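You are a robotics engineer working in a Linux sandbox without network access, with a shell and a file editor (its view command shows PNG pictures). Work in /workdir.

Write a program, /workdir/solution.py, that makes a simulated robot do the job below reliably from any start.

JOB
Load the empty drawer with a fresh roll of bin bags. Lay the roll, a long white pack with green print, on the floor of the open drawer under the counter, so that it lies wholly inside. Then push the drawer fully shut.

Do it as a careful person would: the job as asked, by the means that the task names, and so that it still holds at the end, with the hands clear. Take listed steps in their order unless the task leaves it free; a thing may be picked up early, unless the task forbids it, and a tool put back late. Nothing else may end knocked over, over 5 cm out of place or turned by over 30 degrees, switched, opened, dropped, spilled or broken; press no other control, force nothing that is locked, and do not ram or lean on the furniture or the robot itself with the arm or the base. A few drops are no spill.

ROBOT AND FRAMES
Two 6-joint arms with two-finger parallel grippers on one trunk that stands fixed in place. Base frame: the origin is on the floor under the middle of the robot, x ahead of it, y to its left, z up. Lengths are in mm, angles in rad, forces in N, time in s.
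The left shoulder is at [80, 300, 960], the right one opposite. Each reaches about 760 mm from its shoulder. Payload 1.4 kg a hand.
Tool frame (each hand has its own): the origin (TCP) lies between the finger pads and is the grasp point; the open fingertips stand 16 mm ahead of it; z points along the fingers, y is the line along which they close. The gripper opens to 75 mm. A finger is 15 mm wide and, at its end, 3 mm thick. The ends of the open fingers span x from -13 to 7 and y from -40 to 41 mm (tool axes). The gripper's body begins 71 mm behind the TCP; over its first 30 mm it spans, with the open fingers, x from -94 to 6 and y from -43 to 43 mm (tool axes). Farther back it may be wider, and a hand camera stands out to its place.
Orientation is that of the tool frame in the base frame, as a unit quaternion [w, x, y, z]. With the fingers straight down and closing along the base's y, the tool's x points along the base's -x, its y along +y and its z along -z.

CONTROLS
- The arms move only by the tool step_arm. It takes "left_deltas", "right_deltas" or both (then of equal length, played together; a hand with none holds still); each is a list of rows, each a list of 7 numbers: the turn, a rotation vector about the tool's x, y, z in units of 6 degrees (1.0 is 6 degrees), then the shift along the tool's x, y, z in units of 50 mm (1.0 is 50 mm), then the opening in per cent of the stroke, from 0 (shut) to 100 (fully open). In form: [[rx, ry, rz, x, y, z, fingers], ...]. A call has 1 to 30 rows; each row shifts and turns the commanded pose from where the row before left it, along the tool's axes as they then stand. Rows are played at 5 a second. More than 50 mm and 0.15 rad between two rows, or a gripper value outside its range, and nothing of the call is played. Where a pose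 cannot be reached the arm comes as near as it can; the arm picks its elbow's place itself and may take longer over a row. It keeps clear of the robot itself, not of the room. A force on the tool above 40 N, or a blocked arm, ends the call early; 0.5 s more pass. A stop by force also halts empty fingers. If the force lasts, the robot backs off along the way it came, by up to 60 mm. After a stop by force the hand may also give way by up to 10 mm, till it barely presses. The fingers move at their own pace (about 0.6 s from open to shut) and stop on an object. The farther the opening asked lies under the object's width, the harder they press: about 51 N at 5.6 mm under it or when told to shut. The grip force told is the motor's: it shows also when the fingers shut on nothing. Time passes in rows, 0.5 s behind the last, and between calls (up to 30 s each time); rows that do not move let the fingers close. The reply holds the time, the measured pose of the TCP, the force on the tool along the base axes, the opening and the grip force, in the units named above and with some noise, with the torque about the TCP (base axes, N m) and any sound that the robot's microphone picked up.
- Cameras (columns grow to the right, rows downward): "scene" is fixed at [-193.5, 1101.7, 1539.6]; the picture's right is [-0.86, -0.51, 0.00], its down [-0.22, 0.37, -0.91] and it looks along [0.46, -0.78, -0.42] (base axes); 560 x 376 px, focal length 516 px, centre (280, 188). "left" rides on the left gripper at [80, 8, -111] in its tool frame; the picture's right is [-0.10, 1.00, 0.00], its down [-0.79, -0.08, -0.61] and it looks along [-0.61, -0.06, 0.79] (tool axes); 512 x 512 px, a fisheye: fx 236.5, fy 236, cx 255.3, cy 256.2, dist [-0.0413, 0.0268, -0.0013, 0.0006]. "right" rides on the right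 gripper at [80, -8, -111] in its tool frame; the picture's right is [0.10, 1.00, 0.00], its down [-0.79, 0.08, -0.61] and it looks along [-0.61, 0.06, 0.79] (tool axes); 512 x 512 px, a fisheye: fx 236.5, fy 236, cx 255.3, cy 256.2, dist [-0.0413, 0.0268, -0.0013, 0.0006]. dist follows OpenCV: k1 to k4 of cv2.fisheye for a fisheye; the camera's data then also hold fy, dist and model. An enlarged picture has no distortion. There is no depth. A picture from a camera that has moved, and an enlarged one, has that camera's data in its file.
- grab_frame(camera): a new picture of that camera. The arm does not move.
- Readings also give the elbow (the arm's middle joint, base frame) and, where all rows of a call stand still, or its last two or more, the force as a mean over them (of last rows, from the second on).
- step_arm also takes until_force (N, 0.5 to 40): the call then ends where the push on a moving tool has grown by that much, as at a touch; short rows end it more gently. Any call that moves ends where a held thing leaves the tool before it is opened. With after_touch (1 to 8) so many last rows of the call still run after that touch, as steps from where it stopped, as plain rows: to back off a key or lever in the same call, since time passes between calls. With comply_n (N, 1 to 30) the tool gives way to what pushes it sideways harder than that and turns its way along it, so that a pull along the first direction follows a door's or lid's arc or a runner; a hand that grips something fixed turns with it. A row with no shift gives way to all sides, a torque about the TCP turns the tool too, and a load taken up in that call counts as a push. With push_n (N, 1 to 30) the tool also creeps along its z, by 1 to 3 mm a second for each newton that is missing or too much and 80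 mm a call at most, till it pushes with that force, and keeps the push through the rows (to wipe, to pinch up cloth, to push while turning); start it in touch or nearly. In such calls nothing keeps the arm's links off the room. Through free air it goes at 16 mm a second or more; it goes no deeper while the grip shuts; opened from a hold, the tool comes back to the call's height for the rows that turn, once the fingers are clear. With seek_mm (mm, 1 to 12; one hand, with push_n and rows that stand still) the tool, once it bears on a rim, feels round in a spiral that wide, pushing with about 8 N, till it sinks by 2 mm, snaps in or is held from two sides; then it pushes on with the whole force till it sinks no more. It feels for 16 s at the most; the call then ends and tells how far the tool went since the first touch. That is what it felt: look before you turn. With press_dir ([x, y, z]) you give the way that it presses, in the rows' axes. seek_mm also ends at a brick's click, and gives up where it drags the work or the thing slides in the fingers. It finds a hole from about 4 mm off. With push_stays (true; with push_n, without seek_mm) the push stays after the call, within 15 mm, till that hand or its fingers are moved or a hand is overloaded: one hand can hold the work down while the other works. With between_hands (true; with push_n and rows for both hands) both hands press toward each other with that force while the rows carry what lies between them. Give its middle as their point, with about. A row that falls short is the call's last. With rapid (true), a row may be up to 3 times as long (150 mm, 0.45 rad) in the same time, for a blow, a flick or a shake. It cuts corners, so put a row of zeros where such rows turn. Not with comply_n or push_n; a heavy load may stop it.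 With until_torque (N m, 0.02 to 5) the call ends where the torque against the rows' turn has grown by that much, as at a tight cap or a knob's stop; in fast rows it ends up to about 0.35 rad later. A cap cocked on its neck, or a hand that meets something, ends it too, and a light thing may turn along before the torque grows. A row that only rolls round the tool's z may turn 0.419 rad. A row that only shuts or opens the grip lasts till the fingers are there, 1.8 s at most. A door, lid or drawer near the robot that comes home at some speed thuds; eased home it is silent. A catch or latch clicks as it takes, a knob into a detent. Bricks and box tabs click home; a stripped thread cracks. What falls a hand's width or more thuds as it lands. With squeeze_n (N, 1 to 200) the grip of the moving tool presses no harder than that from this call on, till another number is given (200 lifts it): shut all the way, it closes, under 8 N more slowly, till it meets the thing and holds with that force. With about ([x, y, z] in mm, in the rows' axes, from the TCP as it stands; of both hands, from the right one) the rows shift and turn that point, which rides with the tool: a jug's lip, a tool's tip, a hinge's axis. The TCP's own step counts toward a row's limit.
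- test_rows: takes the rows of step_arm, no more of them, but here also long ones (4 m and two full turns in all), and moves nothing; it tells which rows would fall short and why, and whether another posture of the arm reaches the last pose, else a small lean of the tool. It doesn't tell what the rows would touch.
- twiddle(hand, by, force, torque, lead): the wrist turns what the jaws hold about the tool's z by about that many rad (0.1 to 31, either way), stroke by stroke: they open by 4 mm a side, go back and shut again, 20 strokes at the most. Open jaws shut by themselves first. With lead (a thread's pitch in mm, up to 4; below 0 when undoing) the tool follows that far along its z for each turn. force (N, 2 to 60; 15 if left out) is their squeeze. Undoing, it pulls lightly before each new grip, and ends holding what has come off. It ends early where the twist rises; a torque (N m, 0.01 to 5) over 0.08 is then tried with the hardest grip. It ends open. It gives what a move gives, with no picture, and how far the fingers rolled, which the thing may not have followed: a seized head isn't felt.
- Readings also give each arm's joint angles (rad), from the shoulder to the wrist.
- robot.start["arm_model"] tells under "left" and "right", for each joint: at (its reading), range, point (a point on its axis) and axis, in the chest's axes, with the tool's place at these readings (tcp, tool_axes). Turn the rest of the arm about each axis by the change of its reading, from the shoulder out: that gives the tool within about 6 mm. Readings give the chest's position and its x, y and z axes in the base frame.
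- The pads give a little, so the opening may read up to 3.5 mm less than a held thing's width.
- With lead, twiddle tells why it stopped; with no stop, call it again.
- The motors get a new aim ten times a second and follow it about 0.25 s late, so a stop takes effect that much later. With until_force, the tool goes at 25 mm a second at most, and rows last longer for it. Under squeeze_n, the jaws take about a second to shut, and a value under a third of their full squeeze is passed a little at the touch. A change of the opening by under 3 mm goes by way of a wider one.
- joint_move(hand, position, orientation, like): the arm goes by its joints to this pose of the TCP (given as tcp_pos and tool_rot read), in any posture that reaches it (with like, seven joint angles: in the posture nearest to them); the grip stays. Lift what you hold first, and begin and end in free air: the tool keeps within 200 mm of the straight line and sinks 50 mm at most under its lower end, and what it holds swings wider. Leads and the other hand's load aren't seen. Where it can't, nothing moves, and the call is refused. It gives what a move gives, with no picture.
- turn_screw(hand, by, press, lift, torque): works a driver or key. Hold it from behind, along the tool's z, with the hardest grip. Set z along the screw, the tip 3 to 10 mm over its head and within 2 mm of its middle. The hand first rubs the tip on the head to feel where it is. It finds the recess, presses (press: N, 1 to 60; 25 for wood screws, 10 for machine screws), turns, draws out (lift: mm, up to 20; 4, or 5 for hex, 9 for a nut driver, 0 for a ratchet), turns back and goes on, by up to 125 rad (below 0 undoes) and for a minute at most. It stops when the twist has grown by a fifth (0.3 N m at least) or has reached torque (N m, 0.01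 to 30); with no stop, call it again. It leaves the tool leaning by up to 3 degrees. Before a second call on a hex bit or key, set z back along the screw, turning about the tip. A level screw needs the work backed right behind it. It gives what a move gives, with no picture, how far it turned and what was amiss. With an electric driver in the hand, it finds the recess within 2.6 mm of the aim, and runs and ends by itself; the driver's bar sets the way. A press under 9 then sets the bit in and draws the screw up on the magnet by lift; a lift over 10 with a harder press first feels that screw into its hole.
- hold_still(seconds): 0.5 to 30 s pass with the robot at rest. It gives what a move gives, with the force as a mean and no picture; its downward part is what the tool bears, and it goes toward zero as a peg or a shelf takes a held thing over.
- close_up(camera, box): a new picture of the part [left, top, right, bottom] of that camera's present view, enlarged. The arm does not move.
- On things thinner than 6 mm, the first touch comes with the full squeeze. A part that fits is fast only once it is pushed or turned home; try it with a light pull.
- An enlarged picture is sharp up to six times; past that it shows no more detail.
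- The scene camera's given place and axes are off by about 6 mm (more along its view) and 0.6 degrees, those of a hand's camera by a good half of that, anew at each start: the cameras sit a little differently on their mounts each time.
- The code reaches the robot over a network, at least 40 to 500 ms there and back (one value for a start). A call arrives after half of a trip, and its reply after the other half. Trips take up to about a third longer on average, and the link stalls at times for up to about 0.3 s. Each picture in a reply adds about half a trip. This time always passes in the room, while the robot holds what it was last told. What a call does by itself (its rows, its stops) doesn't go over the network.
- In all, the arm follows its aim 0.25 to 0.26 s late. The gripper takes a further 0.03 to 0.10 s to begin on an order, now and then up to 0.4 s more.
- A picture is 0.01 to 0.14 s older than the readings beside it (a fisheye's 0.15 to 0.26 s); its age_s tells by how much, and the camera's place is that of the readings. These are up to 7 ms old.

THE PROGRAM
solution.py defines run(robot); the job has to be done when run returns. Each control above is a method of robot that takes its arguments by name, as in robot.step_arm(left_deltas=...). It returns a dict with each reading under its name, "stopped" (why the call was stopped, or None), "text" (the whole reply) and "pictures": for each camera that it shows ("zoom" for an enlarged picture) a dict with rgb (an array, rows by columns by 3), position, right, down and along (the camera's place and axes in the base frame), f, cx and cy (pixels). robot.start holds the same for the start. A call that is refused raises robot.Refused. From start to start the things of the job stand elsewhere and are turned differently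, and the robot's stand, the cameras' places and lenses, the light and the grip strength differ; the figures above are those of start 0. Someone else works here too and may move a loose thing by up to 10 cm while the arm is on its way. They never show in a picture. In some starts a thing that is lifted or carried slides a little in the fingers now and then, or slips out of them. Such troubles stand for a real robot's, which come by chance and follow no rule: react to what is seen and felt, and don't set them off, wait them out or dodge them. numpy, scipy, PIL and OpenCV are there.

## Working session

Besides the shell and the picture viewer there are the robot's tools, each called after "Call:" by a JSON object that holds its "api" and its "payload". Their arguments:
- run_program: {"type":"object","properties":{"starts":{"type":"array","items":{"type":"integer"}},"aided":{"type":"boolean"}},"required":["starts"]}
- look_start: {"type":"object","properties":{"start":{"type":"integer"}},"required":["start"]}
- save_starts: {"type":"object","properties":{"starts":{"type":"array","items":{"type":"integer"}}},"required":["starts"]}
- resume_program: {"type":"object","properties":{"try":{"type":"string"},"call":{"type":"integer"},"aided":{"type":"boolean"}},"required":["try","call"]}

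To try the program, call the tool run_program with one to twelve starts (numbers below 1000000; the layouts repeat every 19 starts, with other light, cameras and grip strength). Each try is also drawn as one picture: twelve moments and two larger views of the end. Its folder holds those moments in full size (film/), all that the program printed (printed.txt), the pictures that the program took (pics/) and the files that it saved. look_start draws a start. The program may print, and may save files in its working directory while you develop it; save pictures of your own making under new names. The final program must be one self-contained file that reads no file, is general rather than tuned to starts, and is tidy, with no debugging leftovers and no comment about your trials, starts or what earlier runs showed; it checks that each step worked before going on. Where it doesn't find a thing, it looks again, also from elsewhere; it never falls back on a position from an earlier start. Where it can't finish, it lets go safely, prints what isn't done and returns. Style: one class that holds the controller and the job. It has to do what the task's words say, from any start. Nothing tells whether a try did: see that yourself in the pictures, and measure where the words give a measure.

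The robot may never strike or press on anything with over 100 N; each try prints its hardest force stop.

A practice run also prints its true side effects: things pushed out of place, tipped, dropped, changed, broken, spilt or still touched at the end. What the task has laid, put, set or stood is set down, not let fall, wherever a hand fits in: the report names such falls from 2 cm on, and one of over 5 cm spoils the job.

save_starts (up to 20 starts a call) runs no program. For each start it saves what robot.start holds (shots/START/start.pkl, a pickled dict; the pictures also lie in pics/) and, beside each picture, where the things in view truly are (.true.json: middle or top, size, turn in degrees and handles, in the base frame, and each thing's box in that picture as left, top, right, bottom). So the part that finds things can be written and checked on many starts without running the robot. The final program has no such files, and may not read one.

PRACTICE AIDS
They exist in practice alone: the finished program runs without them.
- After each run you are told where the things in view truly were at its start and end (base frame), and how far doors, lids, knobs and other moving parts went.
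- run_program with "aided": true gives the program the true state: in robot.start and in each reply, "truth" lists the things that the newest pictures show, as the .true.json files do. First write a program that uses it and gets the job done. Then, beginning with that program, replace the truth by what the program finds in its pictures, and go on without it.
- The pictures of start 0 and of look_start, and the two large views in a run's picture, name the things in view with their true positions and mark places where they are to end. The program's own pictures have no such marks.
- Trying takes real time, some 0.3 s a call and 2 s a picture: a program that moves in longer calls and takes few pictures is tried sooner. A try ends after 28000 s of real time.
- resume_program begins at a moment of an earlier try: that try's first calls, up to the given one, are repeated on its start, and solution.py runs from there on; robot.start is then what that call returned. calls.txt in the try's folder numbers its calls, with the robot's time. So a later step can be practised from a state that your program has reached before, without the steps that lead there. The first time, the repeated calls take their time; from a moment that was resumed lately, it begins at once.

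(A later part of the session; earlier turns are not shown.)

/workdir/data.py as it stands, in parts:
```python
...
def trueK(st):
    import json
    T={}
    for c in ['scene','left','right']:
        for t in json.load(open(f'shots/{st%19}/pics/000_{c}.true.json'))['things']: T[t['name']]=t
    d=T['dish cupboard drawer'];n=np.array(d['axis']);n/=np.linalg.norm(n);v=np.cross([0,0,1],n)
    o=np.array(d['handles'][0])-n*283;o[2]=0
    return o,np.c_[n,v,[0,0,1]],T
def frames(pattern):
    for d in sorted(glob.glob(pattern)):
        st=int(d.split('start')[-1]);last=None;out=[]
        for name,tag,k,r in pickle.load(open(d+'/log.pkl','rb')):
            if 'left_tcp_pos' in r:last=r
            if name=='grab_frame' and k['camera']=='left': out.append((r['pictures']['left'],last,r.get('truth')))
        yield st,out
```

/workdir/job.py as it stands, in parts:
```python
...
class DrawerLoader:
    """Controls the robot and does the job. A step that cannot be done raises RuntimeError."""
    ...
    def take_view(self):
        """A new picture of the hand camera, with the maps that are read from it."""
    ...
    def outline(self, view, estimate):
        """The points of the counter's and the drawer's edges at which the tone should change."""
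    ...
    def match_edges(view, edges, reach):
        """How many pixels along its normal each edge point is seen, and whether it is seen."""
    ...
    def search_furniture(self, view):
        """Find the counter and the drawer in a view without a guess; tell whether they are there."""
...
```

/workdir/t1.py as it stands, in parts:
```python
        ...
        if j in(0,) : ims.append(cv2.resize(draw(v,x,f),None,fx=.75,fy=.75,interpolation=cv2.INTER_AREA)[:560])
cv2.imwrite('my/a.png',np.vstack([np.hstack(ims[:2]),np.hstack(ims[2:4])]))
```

```bash
cd /workdir && cat dev.py data.py t3.py t5.py mk.py; ls runs runs/003_start2 | head -60
```

```text
# ---------------- development wrapper ----------------
import pickle, time, traceback
class _Proxy:
    def __init__(s, robot):
        s._r = robot; s.start = robot.start; s.Refused = robot.Refused; s.log = []; s.job = None; s.truth = {}
        s.note(robot.start)
    def note(s, r):
        for t in r.get('truth') or []: s.truth[t['name']] = t
    def __getattr__(s, name):
        def f(**k):
            r = getattr(s._r, name)(**k)
            s.note(r)
            j = s.job
            s.log.append((name, dict(est=None if j.estimate is None else j.estimate.copy(), doubt=j.doubt, white=j.white, hand=j.hand), k, dict(r)))
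            if name == 'step_arm':
                h = j.hand
                rows = np.array(k.get(h + '_deltas'))
                odd = [l[:170] for l in r['text'].split('\n') if not l.startswith(('time', 'left_', 'right_', 'chest', 'left joints', 'right joints'))]
                p = j.to_true(np.array(r[h + '_tcp_pos']), np.eye(3))[0].round(1) if j.estimate is not None else r[h + '_tcp_pos']
                print('   #%d step n=%d t=%.1f K' % (len(s.log), len(rows), r['time']), p, 'F', r[h + '_contact_force'], 'gap', r[h + '_finger_gap'], {a: b for a, b in k.items() if 'deltas' not in a} or '', odd or '')
            return r
        return f
def _trace(cls, name, show):
    fn = getattr(cls, name)
    def g(self, *a, **k):
        t = time.process_time(); r = fn(self, *a, **k)
        print(name, '(%.1fs)' % (time.process_time() - t), show(self, a, r)); return r
    setattr(cls, name, g)
def _est(j):
    e = j.estimate
    if e is None: return ''
    out = 'xy %.0f %.0f head %.1f slide %.1f twist %s shift %s' % (e[0], e[1], np.degrees(e[2]), e[3], np.degrees(e[4:7]).round(1), e[7:].round(1))
    d = j.robot.truth.get('dish cupboard drawer')
    if d:
        n = unit(np.array(d['axis'])); o = np.array(d['handles'][0]) - n * (d['now'] + 3)
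        out += ' | true %.0f %.0f slide %.0f' % (o[0], o[1], d['now'])
    return out
def _roll(j, r):
    out = 'None' if r is None else '%s head %.1f score %.2f' % (r.centre.round(1), np.degrees(np.arctan2(r.axis[0], r.axis[1])) % 180, r.score)
    t = j.robot.truth.get('roll of trash bags'); d = j.robot.truth.get('dish cupboard drawer')
    if t and d:
        n = unit(np.array(d['axis'])); o = np.array(d['handles'][0]) - n * (d['now'] + 3); o[2] = 0
        K = np.c_[n, np.cross(UP, n), UP]; a = np.array([np.cos(np.radians(t['yaw'])), np.sin(np.radians(t['yaw'])), 0]) @ K
        out += ' | true %s head %.1f tilt %s' % (((t['centre'] - o) @ K).round(0), np.degrees(np.arctan2(a[0], a[1])) % 180, t['tilt'])
    return out
np.set_printoptions(suppress=True, linewidth=200)
_trace(DrawerLoader, 'search_furniture', lambda j, a, r: (r, _est(j)))
_trace(DrawerLoader, 'look', lambda j, a, r: '#%d good %s matched %d %s' % (len(j.robot.log), r.fit.good, r.fit.matched, _est(j)))
_trace(DrawerLoader, 'find_roll', lambda j, a, r: _roll(j, r))
_trace(DrawerLoader, 'plan_grip', lambda j, a, r: (r * [1, 57.3, 57.3, 1]).round())
_trace(DrawerLoader, 'plan_laying', lambda j, a, r: r and (r.down.round(), r.axes[:, 2].round(2), r.axes[:, 1].round(2)))
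_trace(DrawerLoader, 'plan_strokes', lambda j, a, r: [(s.shut.round().tolist(), s.axes[:, 2].round(2).tolist(), s.end, round(float(s.merit), 1)) for s in r[:1]])
_trace(DrawerLoader, 'plan_way', lambda j, a, r: r and len(r))
_trace(DrawerLoader, 'push', lambda j, a, r: (r, _est(j)))
def run(robot):
    p = _Proxy(robot); j = DrawerLoader(p); p.job = j
    try: j.run()
    finally: pickle.dump(p.log, open('log.pkl', 'wb'))
import pickle,glob,numpy as np
from scipy.spatial.transform import Rotation as Rot
def quat(q): return Rot.from_quat([q[1],q[2],q[3],q[0]]).as_matrix()
def trueK(st):
    import json
    T={}
    for c in ['scene','left','right']:
        for t in json.load(open(f'shots/{st%19}/pics/000_{c}.true.json'))['things']: T[t['name']]=t
    d=T['dish cupboard drawer'];n=np.array(d['axis']);n/=np.linalg.norm(n);v=np.cross([0,0,1],n)
    o=np.array(d['handles'][0])-n*283;o[2]=0
    return o,np.c_[n,v,[0,0,1]],T
def frames(pattern):
    for d in sorted(glob.glob(pattern)):
        st=int(d.split('start')[-1]);last=None;out=[]
        for name,tag,k,r in pickle.load(open(d+'/log.pkl','rb')):
            if 'left_tcp_pos' in r:last=r
            if name=='grab_frame' and k['camera']=='left': out.append((r['pictures']['left'],last,r.get('truth')))
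        yield st,out
from job import *
from data import *
import time
np.set_printoptions(suppress=True,precision=2,linewidth=200)
class Rb: pass
def make(st):
    r=Rb();r.start=pickle.load(open(f'shots/{st}/start.pkl','rb'))
    j=DrawerLoader(r);o,K,T=trueK(st)
    j.estimate=np.r_[o[:2],np.arctan2(K[1,0],K[0,0]),280,np.zeros(6)]
    return j,T
if __name__=='__main__':
  for st in [0,1,2,3,5,9,11,12,13,15,17]:
    j,T=make(st);t=time.time()
    v,z,az,lean,roll=grid([-230,-180,-130,150],[775],np.radians(np.arange(-75,76,15)),np.radians([20,35,50,60,70,80]),np.radians(np.arange(-120,121,30)))
    R=turn_about(UP,np.pi+az)@turn_about(ALONG,-lean)@FINGERS_DOWN@turn_about(UP,roll)
    S=[];C=[]
    for slide,du in [(280,30),(280,0),(140,0),(0,0)]:
        p=np.c_[np.full(len(v),slide+FRONT_FACE+du),v,z]-R@FINGERTIP
        s,c=j.assess(p,R,0,slide);S.append(s);C.append(c)
    S=np.array(S);C=np.array(C);G=np.minimum(S*100,C)
    def show(g):
        b=g.argmax();return '%5.1f v%4d az%4d lean%3d roll%4d n>15:%3d'%(g[b],v[b],*np.degrees([az[b],lean[b],roll[b]]).round(),(g>15).sum())
    print(st,'const',show(G.min(0)),'| start',show(G[:2].min(0)),'| end',show(G[3]),'%.1f'%(time.time()-t))
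from job import *
from data import *
import time
np.set_printoptions(suppress=True,precision=1,linewidth=200)
class Rb:
    def hold_still(s,seconds): return s.read
    def grab_frame(s,camera): return {'pictures':{camera:s.pic}}
for st,fr in frames('runs/00[23]_start*'):
    r=Rb();r.start=pickle.load(open(f'shots/{st}/start.pkl','rb'));o,K,T=trueK(st)
    j=DrawerLoader(r)
    for i,(r.pic,r.read,_) in enumerate(fr[:4]):
        t=time.time()
        if i==0: v=j.take_view();print('found',j.search_furniture(v))
        else: v=j.look()
        t1=time.time();roll=j.find_roll(v);e=j.estimate
        print(st,i,e[:2]-o[:2],'%.1f'%((np.degrees(e[2]-np.arctan2(K[1,0],K[0,0]))+180)%360-180),'%.1f'%e[3],np.degrees(e[4:7]),e[7:],'roll',roll and (roll.centre-(T['roll of trash bags']['centre']-o)@K,round(float(np.degrees(np.arctan2(*(K@roll.axis)[1::-1]))-T['roll of trash bags']['yaw']+90)%180-90,1),round(float(roll.score),2)),'%.1f %.1f'%(t1-t,time.time()-t1))
import sys,cv2,numpy as np
out=sys.argv[1];cols=int(sys.argv[2]);H=int(sys.argv[3])
ims=[]
for f in sys.argv[4:]:
    im=cv2.imread(f);s=H/max(im.shape[:2]);im=cv2.resize(im,None,fx=s,fy=s,interpolation=cv2.INTER_AREA)
    c=np.zeros((H,H,3),np.uint8);c[:im.shape[0],:im.shape[1]]=im[:H,:H]
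    cv2.putText(c,'/'.join(f.split('/')[-3::2])[-30:],(4,16),0,0.45,(0,255,255),1);ims.append(c)
while len(ims)%cols: ims.append(np.zeros_like(ims[0]))
cv2.imwrite(out,np.vstack([np.hstack(ims[i:i+cols]) for i in range(0,len(ims),cols)]))
runs:
002_start0
003_start13
003_start14
003_start2
003_start3
003_start5
003_start7

runs/003_start2:
calls.txt
film
film.png
log.pkl
pics
printed.txt
solution.py
```

```bash
cd /workdir && sed -n 268,470p job.py
```

```text
        At work the fingertips may touch things; on the way they also keep above the counter's.
        """
        centres, radii = self.arm_balls(angles, gap)
        if at_work:
            centres, radii = centres[:, 2:], radii[2:]
        slide = self.estimate[SLIDE] if slide is None else slide
        room = box_distance(self.to_counter(centres), *obstacles(slide, not at_work))
        trunk = box_distance(centres, np.array([[-100, -435, 800], [-100, -80, 0]]),
                             np.array([[155, 435, 866], [60, 80, 1700]]))
        idle = "right" if self.hand == "left" else "left"
        others, sizes = self.arm_balls(self.reading("joint angles", idle)[None], OPEN, idle)
        other_arm = (np.linalg.norm(centres[:, :, None] - others, axis=-1) - sizes).min(-1)
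        return (np.minimum(room, np.minimum(trunk, other_arm) - 15) - radii).min(1)

    def assess(self, positions, axes, gap, slide=None):
        """Joint slack and clearance of true poses."""
        angles, slack = self.inverse(*self.to_read(positions, axes))
        clear = np.full(len(slack), -1.0)
        if (slack > 0).any():
            clear[slack > 0] = self.clearance(angles[slack > 0], gap, slide)
        return slack, clear

    # ---- motion ----

    def follow(self, positions, axes, **options):
        """Play rows through read poses, from where the tool is; tell why they stopped, if so."""
        for first in range(0, len(positions), 30):
            at, at_axes = self.read_pose()
            rows = []
            for position, attitude in zip(positions[first:first + 30], axes[first:first + 30]):
                twist = turn_vector(at_axes.T @ attitude)
                shift = at_axes.T @ (position - at)
                twist *= min(1, 0.14 / (np.linalg.norm(twist) + 1e-9))
                shift *= min(1, 48 / (np.linalg.norm(shift) + 1e-9))
                rows.append([*(np.degrees(twist) / 6), *(shift / 50), 100 * self.gap / OPEN])
                at, at_axes = at + at_axes @ shift, at_axes @ turn(twist)
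            rows = np.array(rows).tolist()
            stopped = self.call("step_arm", **{f"{self.hand}_deltas": rows}, **options)["stopped"]
            if stopped:
                return stopped
        return None

    def glide_read(self, position, axes, step=20.0, **options):
        """Go straight to a read pose, by about one step a row, with a soft start and end."""
        at, at_axes = self.read_pose()
        twist = turn_vector(at_axes.T @ axes)
        count = int(max(np.linalg.norm(position - at) / step, np.linalg.norm(twist) / 0.07)) + 2
        shares = np.linspace(0, 1, count + 1)[1:, None]
        shares -= 0.1 * np.sin(2 * np.pi * shares)
        return self.follow(at + shares * (position - at), at_axes @ turn(shares * twist), **options)

    def glide(self, position, axes, step=20.0, **options):
        """Go straight to a true pose."""
        return self.glide_read(*self.to_read(position, axes), step, **options)

    def settle(self, position, axes):
        """Take up what the soft joints left of the way to a true pose."""
        for _ in range(2):
            if np.linalg.norm(self.pose()[0] - position) > 2.5:
                self.glide(position, axes)

    def swing(self, *waypoints):
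        """Go by the joints through rows of joint angles."""
        for angles in waypoints:
            start = self.reading("joint angles")
            count = int(np.abs(angles - start).max() / 0.055) + 2
            positions, axes = self.forward(np.linspace(start, angles, count + 1)[1:])[:2]
            stopped = self.follow(positions, axes)
            if stopped:
                return stopped
        return None

    def travel(self, position, axes):
        """Go through free air to a true pose, on a short way that keeps clear; tell if it did."""
        for _ in range(3):
            start = self.reading("joint angles")
            goal, slack = self.inverse(*self.to_read(position[None], axes[None]))
            if slack[0] < 0:
                return False
            way = self.plan_way(start, goal[0])
            if way is None:
                return False
            self.swing(*way)
            if np.linalg.norm(self.pose()[0] - position) < 15:
                self.settle(position, axes)
                return True
        return False

    def plan_way(self, start, goal):
        """Waypoints between two rows of joint angles, or None where no way is clear."""
        def least_clearance(ways):
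            legs = np.linspace(ways[:, :-1], ways[:, 1:], 14, axis=2)
            clear = self.clearance(legs.reshape(-1, 7), self.gap, at_work=False)
            return clear.reshape(len(ways), -1).min(1)

        wanted = min(35, self.clearance(np.array([start, goal]), self.gap, at_work=False).min() - 3)
        if least_clearance(np.array([[start, goal]]))[0] >= wanted:
            return [goal]
        low, high = np.transpose(self.robot.start["arm_model"][self.hand]["range"])
        margin = np.minimum(0.1, (high - low) / 2)
        random = np.random.default_rng(0)
        best = np.linspace(start, goal, 4)
        for spread in (0.4, 0.3, 0.2, 0.1):
            ways = np.tile(best, (120, 1, 1))
            ways[1:, 1:3] += random.normal(0, spread, (119, 2, 7)) * random.random((119, 1, 1))
            ways[:, 1:3] = np.clip(ways[:, 1:3], low + margin, high - margin)
            clear = least_clearance(ways)
            length = np.linalg.norm(np.diff(ways, axis=1), axis=2).sum(1)
            choice = np.argmin(length + 0.3 * np.clip(wanted - clear, 0, None))
            best, best_clear = ways[choice], clear[choice]
        return list(best[1:]) if best_clear >= min(wanted - 4, 12) else None

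    def set_fingers(self, gap):
        self.gap = gap
        self.call("step_arm", **{f"{self.hand}_deltas": [[0] * 6 + [100 * gap / OPEN]] * 5})

    def grips_roll(self):
        return self.gap == SHUT and 1.2 * ROLL_RADIUS < self.reading("finger_gap") < 2.4 * ROLL_RADIUS

    # ---- seeing the furniture ----

    def take_view(self):
        """A new picture of the hand camera, with the maps that are read from it."""
        self.call("hold_still", seconds=0.5)
        picture = self.robot.grab_frame(camera=self.hand)["pictures"][self.hand]
        position, axes = self.read_pose()
        camera_axes = np.column_stack([picture["right"], picture["down"], picture["along"]])
        view = SimpleNamespace(picture=picture, position=position, axes=axes,
                               eye=axes.T @ (picture["position"] - position),
                               eye_axes=axes.T @ camera_axes)

        rgb = cv2.GaussianBlur(np.asarray(picture["rgb"], np.float32), (0, 0), 0.8)
        free = np.zeros(rgb.shape[:2], np.uint8)
        cv2.circle(free, (round(picture["cx"]), round(picture["cy"])), round(1.1 * picture["f"]), 1, -1)
        for hull in hand_hulls(self.reading("finger_gap")):
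            points = np.linspace(hull[:, None], hull[None], 6).reshape(-1, 3)
            pixels = to_pixels(picture, (points - view.eye) @ view.eye_axes)
            cv2.fillConvexPoly(free, cv2.convexHull(pixels.astype(np.int32)), 0)
        view.free = cv2.erode(free, np.ones((9, 9), np.uint8)).astype(np.float32)

        view.logs = np.log(rgb + 8)
        brightness = rgb.max(2)
        chroma = -np.diff(view.logs, axis=2)
        if self.white is None:
            lit = chroma[(view.free > 0) & (brightness > 60) & (brightness < 245)]
            warmth = lit.sum(1)
            low, high = np.percentile(warmth, [2, 12])
            self.white = np.median(lit[(warmth >= low) & (warmth <= high)], 0)
        chroma -= self.white * np.clip((255 - brightness) / 20, 0, 1)[..., None]
        red, yellow = chroma[..., 0], chroma[..., 1]
        view.tone = 2 * red + 0.6 * yellow
        view.green = (red < -0.04) & (yellow - red > 0.16) & (view.free > 0)
        view.colour = np.dstack([red, yellow, 0.6 * view.logs.mean(2)])
        return view

    def camera(self, view, estimate=None):
        """The camera's true place and axes in the counter frame."""
        position, axes = self.to_true(view.position, view.axes, estimate)
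        return position + axes @ view.eye, axes @ view.eye_axes

    def project(self, view, points, estimate=None):
        eye, axes = self.camera(view, estimate)
        return to_pixels(view.picture, (points - eye) @ axes)

    def outline(self, view, estimate):
        """The points of the counter's and the drawer's edges at which the tone should change."""
        boxes = furniture(estimate[SLIDE])
        points, tangents, sliding = [], [], []
        for index, (_, low, high) in enumerate(boxes[:6]):
            for axis, ends in product(range(3), product((low, high), repeat=2)):
                run = np.arange(low[axis] + 8, high[axis] - 4, 12.0)
                edge = np.zeros((len(run), 3))
                edge[:, axis] = run
                for other, end in zip(np.delete(range(3), axis), ends):
                    edge[:, other] = end[other]
                points += list(edge)
                tangents += [np.eye(3)[axis]] * len(run)
                sliding += [index > 0] * len(run)
        points, tangents, sliding = np.array(points), np.array(tangents), np.array(sliding)

        eye, axes = self.camera(view, estimate)
        rays, distance = unit(points - eye), np.linalg.norm(points - eye, axis=1)
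        across = unit(np.cross(rays, tangents))
        ahead, ahead_distance = first_hit(boxes, eye, rays + 0.002 * across)
        behind, behind_distance = first_hit(boxes, eye, rays - 0.002 * across)
        pixels = self.project(view, points, estimate)
        tangent = self.project(view, points + tangents, estimate) - pixels
        normals = unit(tangent[:, ::-1] * [1, -1])
        side = self.project(view, points + across, estimate) - pixels
        normals *= np.sign((side * normals).sum(1))[:, None]
        keep = ((np.abs(ahead - behind) > 0.1) & (points[:, 0] > -450)
                & (np.abs(np.minimum(ahead_distance, behind_distance) - distance) < 10)
                & (sample(view.free, pixels[:, None])[:, 0] > 0.99))
        return SimpleNamespace(points=points[keep], sliding=sliding[keep], pixels=pixels[keep],
                               normals=normals[keep], ahead=ahead[keep], behind=behind[keep])

    @staticmethod
    def match_edges(view, edges, reach):
        """How many pixels along its normal each edge point is seen, and whether it is seen."""
        offsets = np.arange(-reach - 5, reach + 5.1, 0.5)
        lines = edges.pixels[:, None] + offsets[:, None] * edges.normals[:, None]
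        share = (sample(view.tone, lines) - edges.behind[:, None]) / (edges.ahead - edges.behind)[:, None]
        share = uniform_filter1d(np.clip(share, 0, 1), 9, axis=1)
```

```bash
cd /workdir && sed -n 470,630p job.py
```

```text
        share = uniform_filter1d(np.clip(share, 0, 1), 9, axis=1)
        free = uniform_filter1d(sample(view.free, lines), 13, axis=1)[:, 10:-10] > 0.99
        rise = np.clip(share[:, 16:-4] - share[:, 4:-16], 0, 1) * free
        logs = sample(view.logs, lines)
        strength = rise ** 2 * (np.linalg.norm(logs[:, 11:-9] - logs[:, 9:-11], axis=2) + 0.02)
        offsets = offsets[10:-10]
        best = (strength * (1 - 0.4 * (offsets / reach) ** 2)).argmax(1)[:, None]
        peak = np.take_along_axis(strength, best, 1)
        weight = (np.abs(offsets - offsets[best]) <= 1.5) * np.clip(strength - 0.6 * peak, 0, None) + 1e-12
        return weight @ offsets / weight.sum(1), np.take_along_axis(rise, best, 1)[:, 0] > 0.4

    def fit_furniture(self, view, prior, doubt, reaches):
        """Draw the model's edges onto those of the picture, within the doubt about the prior."""
        whiten = np.linalg.inv(np.linalg.cholesky(doubt))
        estimate = prior
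        for reach in reaches:
            edges = self.outline(view, estimate)
            if len(edges.points) < 30:
                return SimpleNamespace(good=False, matched=0)
            offsets, seen = self.match_edges(view, edges, reach)
            targets = (edges.pixels * edges.normals).sum(1) + offsets
            shut_points = edges.points - np.outer(edges.sliding, estimate[SLIDE] * OUT)

            def misses(guess):
                points = shut_points + np.outer(edges.sliding, guess[SLIDE] * OUT)
                return ((self.project(view, points, guess) * edges.normals).sum(1) - targets)[seen]

            def residuals(guess):
                miss = misses(guess) / max(1, reach / 5)
                return np.r_[0.3 * np.sign(miss) * np.sqrt(np.log1p(miss ** 2)), whiten @ (guess - prior)]

            solution = least_squares(residuals, estimate, x_scale=np.sqrt(np.diag(doubt)),
                                     method="lm", max_nfev=200)
            estimate = solution.x
        matched = np.abs(misses(estimate)) < 2
        return SimpleNamespace(estimate=estimate, doubt=np.linalg.inv(solution.jac.T @ solution.jac),
                               matched=matched.sum(), on_drawer=edges.sliding[seen][matched].sum(),
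                               good=matched.sum() > max(25, 0.45 * len(seen)))

    def search_furniture(self, view):
        """Find the counter and the drawer in a view without a guess; tell whether they are there."""
        patches = [(WARM, 1.0, (-25, -90, -180, -300), np.linspace(-275, 275, 7), COUNTER_TOP),
                   (WHITE, 1.5, (25, 80, 135), np.linspace(-200, 200, 6), 840),
                   (WHITE, 1.0, (-20, -90, -180, -300), (-330, -420), COUNTER_TOP),
                   (ROOM, 1.0, (-90, -20, 60, 140), (350,), 880)]
        tones, weights, *points = np.hstack([grid([tone], [weight], us, vs, [z])
                                             for tone, weight, us, vs, z in patches])
        points = np.column_stack(points)
        tone = cv2.GaussianBlur(view.tone, (0, 0), 3)
        eye, eye_axes = view.position + view.axes @ view.eye, view.axes @ view.eye_axes
        x, y = grid(np.arange(-390, 751, 30), np.arange(-750, 751, 30))
        origins = np.column_stack([x + eye[0], y + eye[1], 0 * x])
        guesses = []
        for heading in np.radians(np.arange(0, 360, 6)):
            placed = origins[:, None] + points @ turn_about(UP, heading).T
            pixels = to_pixels(view.picture, ((placed - eye) @ eye_axes).astype(np.float32))
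            agreement = 1 - np.clip(np.abs(sample(tone, pixels) - tones) / 0.2, 0, 2)
            score = (agreement * sample(view.free, pixels)) @ weights
            guesses.append((score.max(), *origins[score.argmax(), :2], heading))

        fits = []
        slides = np.arange(140.0, 480, 8)
        u, v = grid([-30, 0, 25], np.linspace(-220, 220, 12))
        for _, *place in sorted(guesses, reverse=True)[:4]:
            guess = np.r_[place, np.zeros(7)]
            front = np.column_stack([u + FRONT_FACE - 8, v, np.full(len(u), 865)])
            pixels = self.project(view, front + slides[:, None, None] * OUT, guess)
            agreement = -np.abs(sample(view.tone, pixels) - np.choose(np.sign(u).astype(int) + 1, (WHITE, WARM, ROOM)))
            guess[SLIDE] = slides[np.argmax(((agreement + 0.4) * sample(view.free, pixels)).sum(1))]
            fits.append(self.fit_furniture(view, guess, np.diag(FIRST_DOUBT ** 2), (28, 20, 14, 8, 5, 4)))
        best = max(fits, key=lambda fit: fit.matched)
        if not (best.good and best.matched > 90 and best.on_drawer > 30):
            return False
        self.estimate, self.doubt = best.estimate, best.doubt
        return True

    def look(self):
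        """Take a view and bring the estimate up to date with it."""
        view = self.take_view()
        fading = np.r_[np.ones(7), np.full(3, 0.8)]
        drift = np.r_[0, 0, 0, 1, np.full(3, 0.012), np.full(3, 2.4)]
        prior = self.estimate * fading
        self.doubt = self.doubt * np.outer(fading, fading) + np.diag(drift ** 2)
        view.fit = self.fit_furniture(view, prior, self.doubt, (16, 10, 6, 4))
        if view.fit.good:
            self.estimate, self.doubt = view.fit.estimate, view.fit.doubt
        return view

    # ---- seeing the roll ----

    def find_roll(self, view):
        """The roll's centre and heading on the counter or in the drawer, or None."""
        eye, axes = self.camera(view)
        pixels = np.argwhere(view.green)[:, ::-1].astype(float)
        rays = to_rays(view.picture, pixels) @ axes.T
        rays = rays[rays[:, 2] < -0.1]
        found = []
        for support, low, high in ((COUNTER_TOP, (-500, -380), (25, 320)),
                                   (DRAWER_FLOOR, (-150, -260), (self.estimate[SLIDE] - 40, 260))):
            height = support + ROLL_RADIUS
            distance = (height - eye[2]) / rays[:, 2]
            spots = eye + distance[:, None] * rays
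            open_view = first_hit(furniture(self.estimate[SLIDE]), eye, rays)[1] > distance - 40
            spots = spots[open_view & (distance > 0) & ((spots[:, :2] > low) & (spots[:, :2] < high)).all(1)]
            if len(spots) >= 15:
                spots = spots[np.linspace(0, len(spots) - 1, min(len(spots), 80)).astype(int)]
                crowd = (np.linalg.norm(spots[:, None] - spots, axis=2) < 90).sum(1)
                spots = spots[np.linalg.norm(spots - spots[crowd.argmax()], axis=1) < 200]
                found.append(self.fit_roll(view, spots))
        best = max(found, key=lambda roll: roll.score, default=None)
        return best if best and best.score > 0.5 else None

    def fit_roll(self, view, spots):
        """Search around spots of green print for the roll's outline."""
        centre, heading = spots.mean(0), 0.0
        for lengthwise, crosswise, degrees in (
                (np.arange(-90, 91, 10), np.arange(-36, 37, 4), np.arange(-90, 90, 5)),
                (np.arange(-12, 13, 2), np.arange(-5, 6, 1), np.arange(-5, 5.1, 1))):
            along, across, headings = grid(lengthwise, crosswise, heading + np.radians(degrees))
            frames = turn_about(UP, headings)
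            centres = centre + along[:, None] * frames[..., 0] + across[:, None] * frames[..., 1]
            scores = self.score_rolls(view, spots, centres, frames[..., 0])
            centre, heading = centres[scores.argmax()], headings[scores.argmax()]
        return SimpleNamespace(centre=centre, axis=turn_about(UP, heading) @ OUT, score=scores.max())

    def score_rolls(self, view, spots, centres, axes):
        """How well rolls at these places explain the picture: 1 at best."""
        eye = self.camera(view)[0]
        lengthwise = ((eye - centres) * axes).sum(1, keepdims=True)
        toward = eye - centres - lengthwise * axes
        sine = np.clip(ROLL_RADIUS / np.linalg.norm(toward, axis=1, keepdims=True), 0, 0.9)
        toward, level = unit(toward), np.cross(UP, axes)
        rim, outward = [], []
        for side in (-1, 1):
            normal = side * np.sqrt(1 - sine ** 2) * np.cross(axes, toward) + sine * toward
            rim += [centres + s * axes + ROLL_RADIUS * normal for s in np.linspace(-64, 64, 9)]
            outward += [3.5 * normal] * 9
            # Seen at a slant, the round body hides the flat far end.
            shoulder = 70 + ROLL_RADIUS * (70 - side * lengthwise) / np.maximum(eye[2] - centres[:, 2:] - ROLL_RADIUS, 10)
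            end = side * np.maximum(ROLL_HALF_LENGTH, shoulder) * axes
            rim += [centres + end + s * level for s in (-14, -5, 5, 14)]
            outward += [side * 7 * axes] * 4
        rim, outward = np.stack(rim, 1), np.stack(outward, 1)
        inner, outer = self.project(view, rim - outward), self.project(view, rim + outward)
        contrast = np.linalg.norm(sample(view.colour, inner) - sample(view.colour, outer), axis=2)
        not_warm = 1 - np.clip(sample(view.tone, inner) / 0.7 - 0.3, 0, 1)
        free = np.minimum(sample(view.free, inner), sample(view.free, outer))
        edge = (free * np.tanh(contrast / 0.35) * not_warm + (1 - free) * 0.3).mean(1)

        rays = unit(spots - eye)
        normals = unit(np.cross(axes[:, None], rays))
        beside = np.abs(((centres - eye)[:, None] * normals).sum(2))
        beyond = np.abs(((spots - centres[:, None]) * axes[:, None]).sum(2))
        covered = (np.clip((ROLL_RADIUS + 4 - beside) / 4, 0, 1) * (beyond < ROLL_HALF_LENGTH + 25)).mean(1)
        return 0.7 * edge + 0.3 * covered

    def lies_in_drawer(self, roll):
        extent = ROLL_HALF_LENGTH * np.abs(roll.axis) + ROLL_RADIUS * np.abs(roll.axis[[1, 0, 2]])
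        return (roll.centre[2] < COUNTER_TOP
                and roll.centre[0] + extent[0] < self.estimate[SLIDE] + FRONT_WALL + 12
                and abs(roll.centre[1]) + extent[1] < DRAWER_HALF_WIDTH + 12)
```

```bash
cd /workdir && ls runs/003_start2/pics | head -30; cat explore1.py; python3 - <<'E'
from data import *
import cv2
ims=[]
for st,fr in frames('runs/00[23]_start*'):
    ims.append(fr[0][0]['rgb'][...,::-1].copy());cv2.putText(ims[-1],str(st),(5,25),0,0.8,(0,255,255),2)
ims.append(ims[0]*0)
cv2.imwrite('my/a.png',np.vstack([np.hstack(ims[:4]),np.hstack(ims[4:8])]))
E
```

```text
000_left.json
000_left.png
000_right.json
000_right.png
000_scene.json
000_scene.png
001_zoom.json
001_zoom.png
004_left.json
004_left.png
005_zoom.json
005_zoom.png
006_zoom.json
006_zoom.png
009_left.json
009_left.png
011_left.json
011_left.png
013_left.json
013_left.png
016_left.json
016_left.png
018_left.json
018_left.png
import numpy as np, pickle
from scipy.spatial.transform import Rotation as Rot
def rot(v): return Rot.from_rotvec(v).as_matrix()
def quat(q): return Rot.from_quat([q[1],q[2],q[3],q[0]]).as_matrix()
LOG=[]
class C:
    def __init__(s,robot):
        s.r=robot;s.last=robot.start
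        s.p=np.array(s.last['left_tcp_pos']);s.R=quat(s.last['left_tool_rot']);s.g=100
    def call(s,name,tag='',**k):
        r=getattr(s.r,name)(**k)
        LOG.append((name,tag,k,dict(r)))
        if 'left_tcp_pos' in r: s.last=r
        return r
    def move(s,p,R,step=30,tag='',**k):
        p=np.array(p,float)
        rv=Rot.from_matrix(s.R.T@R).as_rotvec()
        n=int(max(1,np.ceil(np.linalg.norm(p-s.p)/step),np.ceil(np.linalg.norm(rv)/.1)))
        rows=[]
        for i in range(n):
            Ri=s.R@rot(rv*i/n)
            rows.append(list(rv/n/np.radians(6))+list(Ri.T@(p-s.p)/n/50)+[s.g])
        r=s.call('step_arm',tag,left_deltas=rows,**k)
        s.p,s.R=p,R
        print(tag,'t',r['time'],'cmd',p,'got',r['left_tcp_pos'],'dR',np.degrees(Rot.from_matrix(quat(r['left_tool_rot'])@R.T).as_rotvec()).round(1),'F',r['left_contact_force'],r['stopped'],list(r.get('pictures',{})))
        return r
def lean(az,tilt,roll=0):
    D=np.array([[-1,0,0],[0,1,0],[0,0,-1.]])
    return rot([0,0,np.radians(az)])@rot([0,-np.radians(tilt),0])@D@rot([0,0,np.radians(roll)])
def run(robot):
    c=C(robot)
    try:
        r=c.call('close_up',camera='scene',box=[150,170,250,270]);print(r['text'],r.keys(),r['pictures'].keys())
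        c.call('close_up',camera='scene',box=[200,170,330,300])
        r=c.move(c.p+[0,0,200],c.R,tag='up');print(r['text'])
        c.move(c.p,c.R,tag='zero')
        c.move(c.p,c.R,tag='zero')
        r=c.call('hold_still',seconds=1);print(r['text'])
        c.g=0
        c.move([400,300,1200],lean(0,30),tag='look1')
        r=c.call('grab_frame',camera='left');print(r['text'],r.keys())
        r=c.call('close_up',camera='left',box=[100,30,400,330]);print(r['text'],{k:v for k,v in r['pictures']['zoom'].items() if k!='rgb'})
        c.call('close_up',camera='scene',box=[100,0,300,200])
        c.move([400,300,1250],lean(0,45),tag='look2')
        c.call('grab_frame',camera='left')
        c.move([450,220,1150],lean(-20,30),tag='look3')
        c.call('grab_frame',camera='left')
        c.g=100
        c.move([520,300,1080],lean(-20,35,25),tag='look4')
        c.call('grab_frame',camera='left')
        c.call('close_up',camera='scene',box=[100,30,300,230])
        c.call('grab_frame',camera='scene')
        print(robot.test_rows(left_deltas=[[0,0,0,0,0,8,100]]))
    finally:
        pickle.dump(LOG,open('log.pkl','wb'))
```

View /workdir/my/a.png

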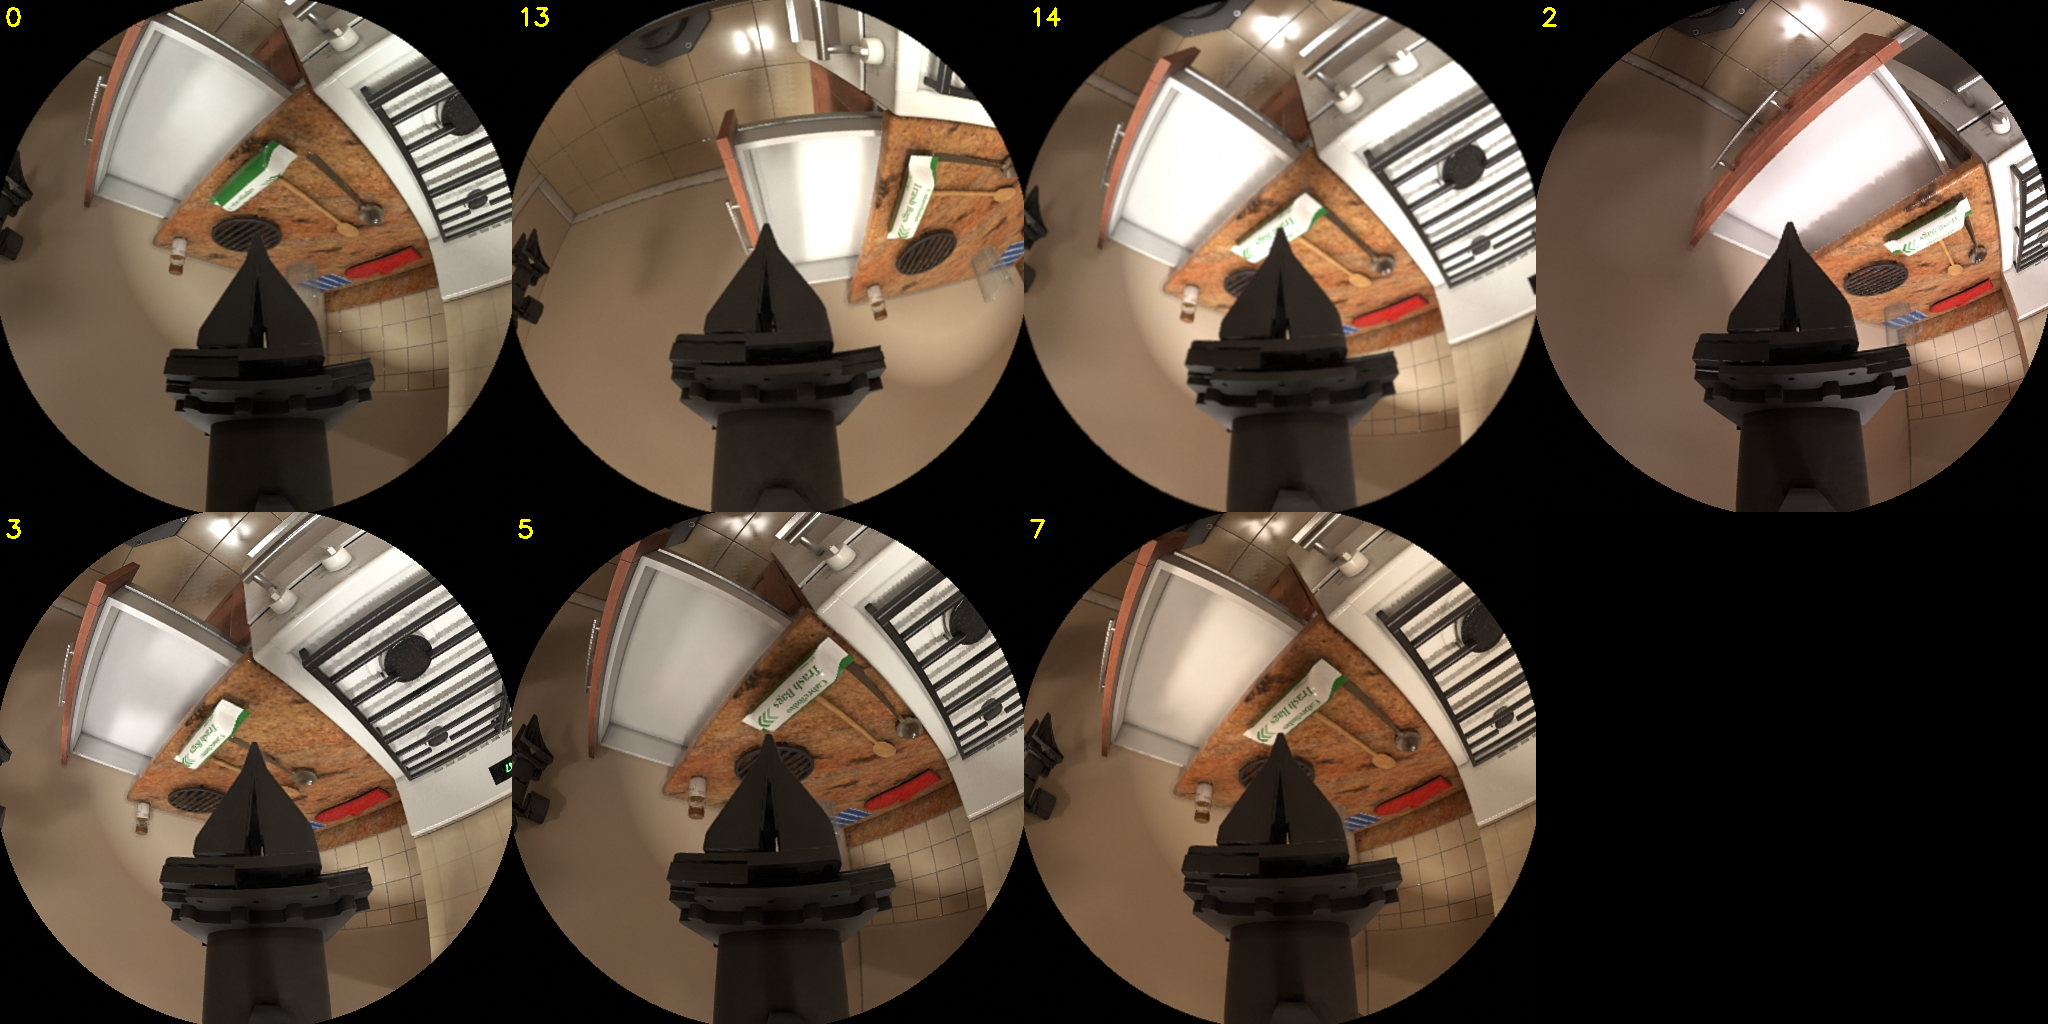

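```bash
cd /workdir && cat > t6.py <<'E'
from job import *
from data import *
import time,sys,job
np.set_printoptions(suppress=True,precision=1,linewidth=200)
class Rb:
    def hold_still(s,seconds): return s.read
    def grab_frame(s,camera): return {'pictures':{camera:s.pic}}
def overlay(j,v,e):
    im=np.ascontiguousarray(np.asarray(v.picture['rgb'])[...,::-1]);im=cv2.resize(im,None,fx=2,fy=2)
    ed=j.outline(v,e)
    if len(ed.points):
        off,seen=j.match_edges(v,ed,4)
        for p,s,o in zip(ed.pixels,seen,off): cv2.circle(im,tuple((p*2+.5).round().astype(int)),2,(0,255,0) if s and abs(o)<2 else (255,0,0) if s else (0,0,255),-1)
    return im
if __name__=='__main__':
  for st,fr in frames(sys.argv[1]):
    r=Rb();r.start=pickle.load(open(f'shots/{st}/start.pkl','rb'));o,K,T=trueK(st)
    j=DrawerLoader(r);r.pic,r.read,_=fr[0]
    ff=j.fit_furniture;ims=[]
    def f(view,prior,d,re):
        x=ff(view,prior,d,re);print(prior[:4]*[1,1,57.3,1],x.matched,x.good,getattr(x,'on_drawer',0),x.matched and x.estimate[:4]*[1,1,57.3,1]);ims.append(overlay(j,view,x.estimate if x.matched else prior));return x
    j.fit_furniture=f
    v=j.take_view();print(st,j.search_furniture(v),'true',o,np.degrees(np.arctan2(K[1,0],K[0,0])),j.white*100)
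    t=cv2.resize(cv2.applyColorMap(np.clip(v.tone*200+20,0,255).astype(np.uint8),cv2.COLORMAP_JET),None,fx=2,fy=2)
    cv2.imwrite('my/a.png',np.hstack([ims[0],t]))
E
python3 t6.py 'runs/003_start2'
```

```text
[ 518.2 1047.8  324.   244. ] 43 False 43 [ 511.2 1044.1  314.3  243. ]
[ 548.2 1047.8  318.   236. ] 43 False 43 [ 537.9 1048.6  313.6  232.6]
[ 548.2 1077.8  336.   308. ] 14 False 14 [ 549.6 1115.8  337.4  302.1]
[ 518.2 1047.8  330.   412. ] 25 False 25 [ 531.7 1095.7  334.   408. ]
2 False true [629.1 432.1   0. ] -135.0 [9.6 4.6]
```

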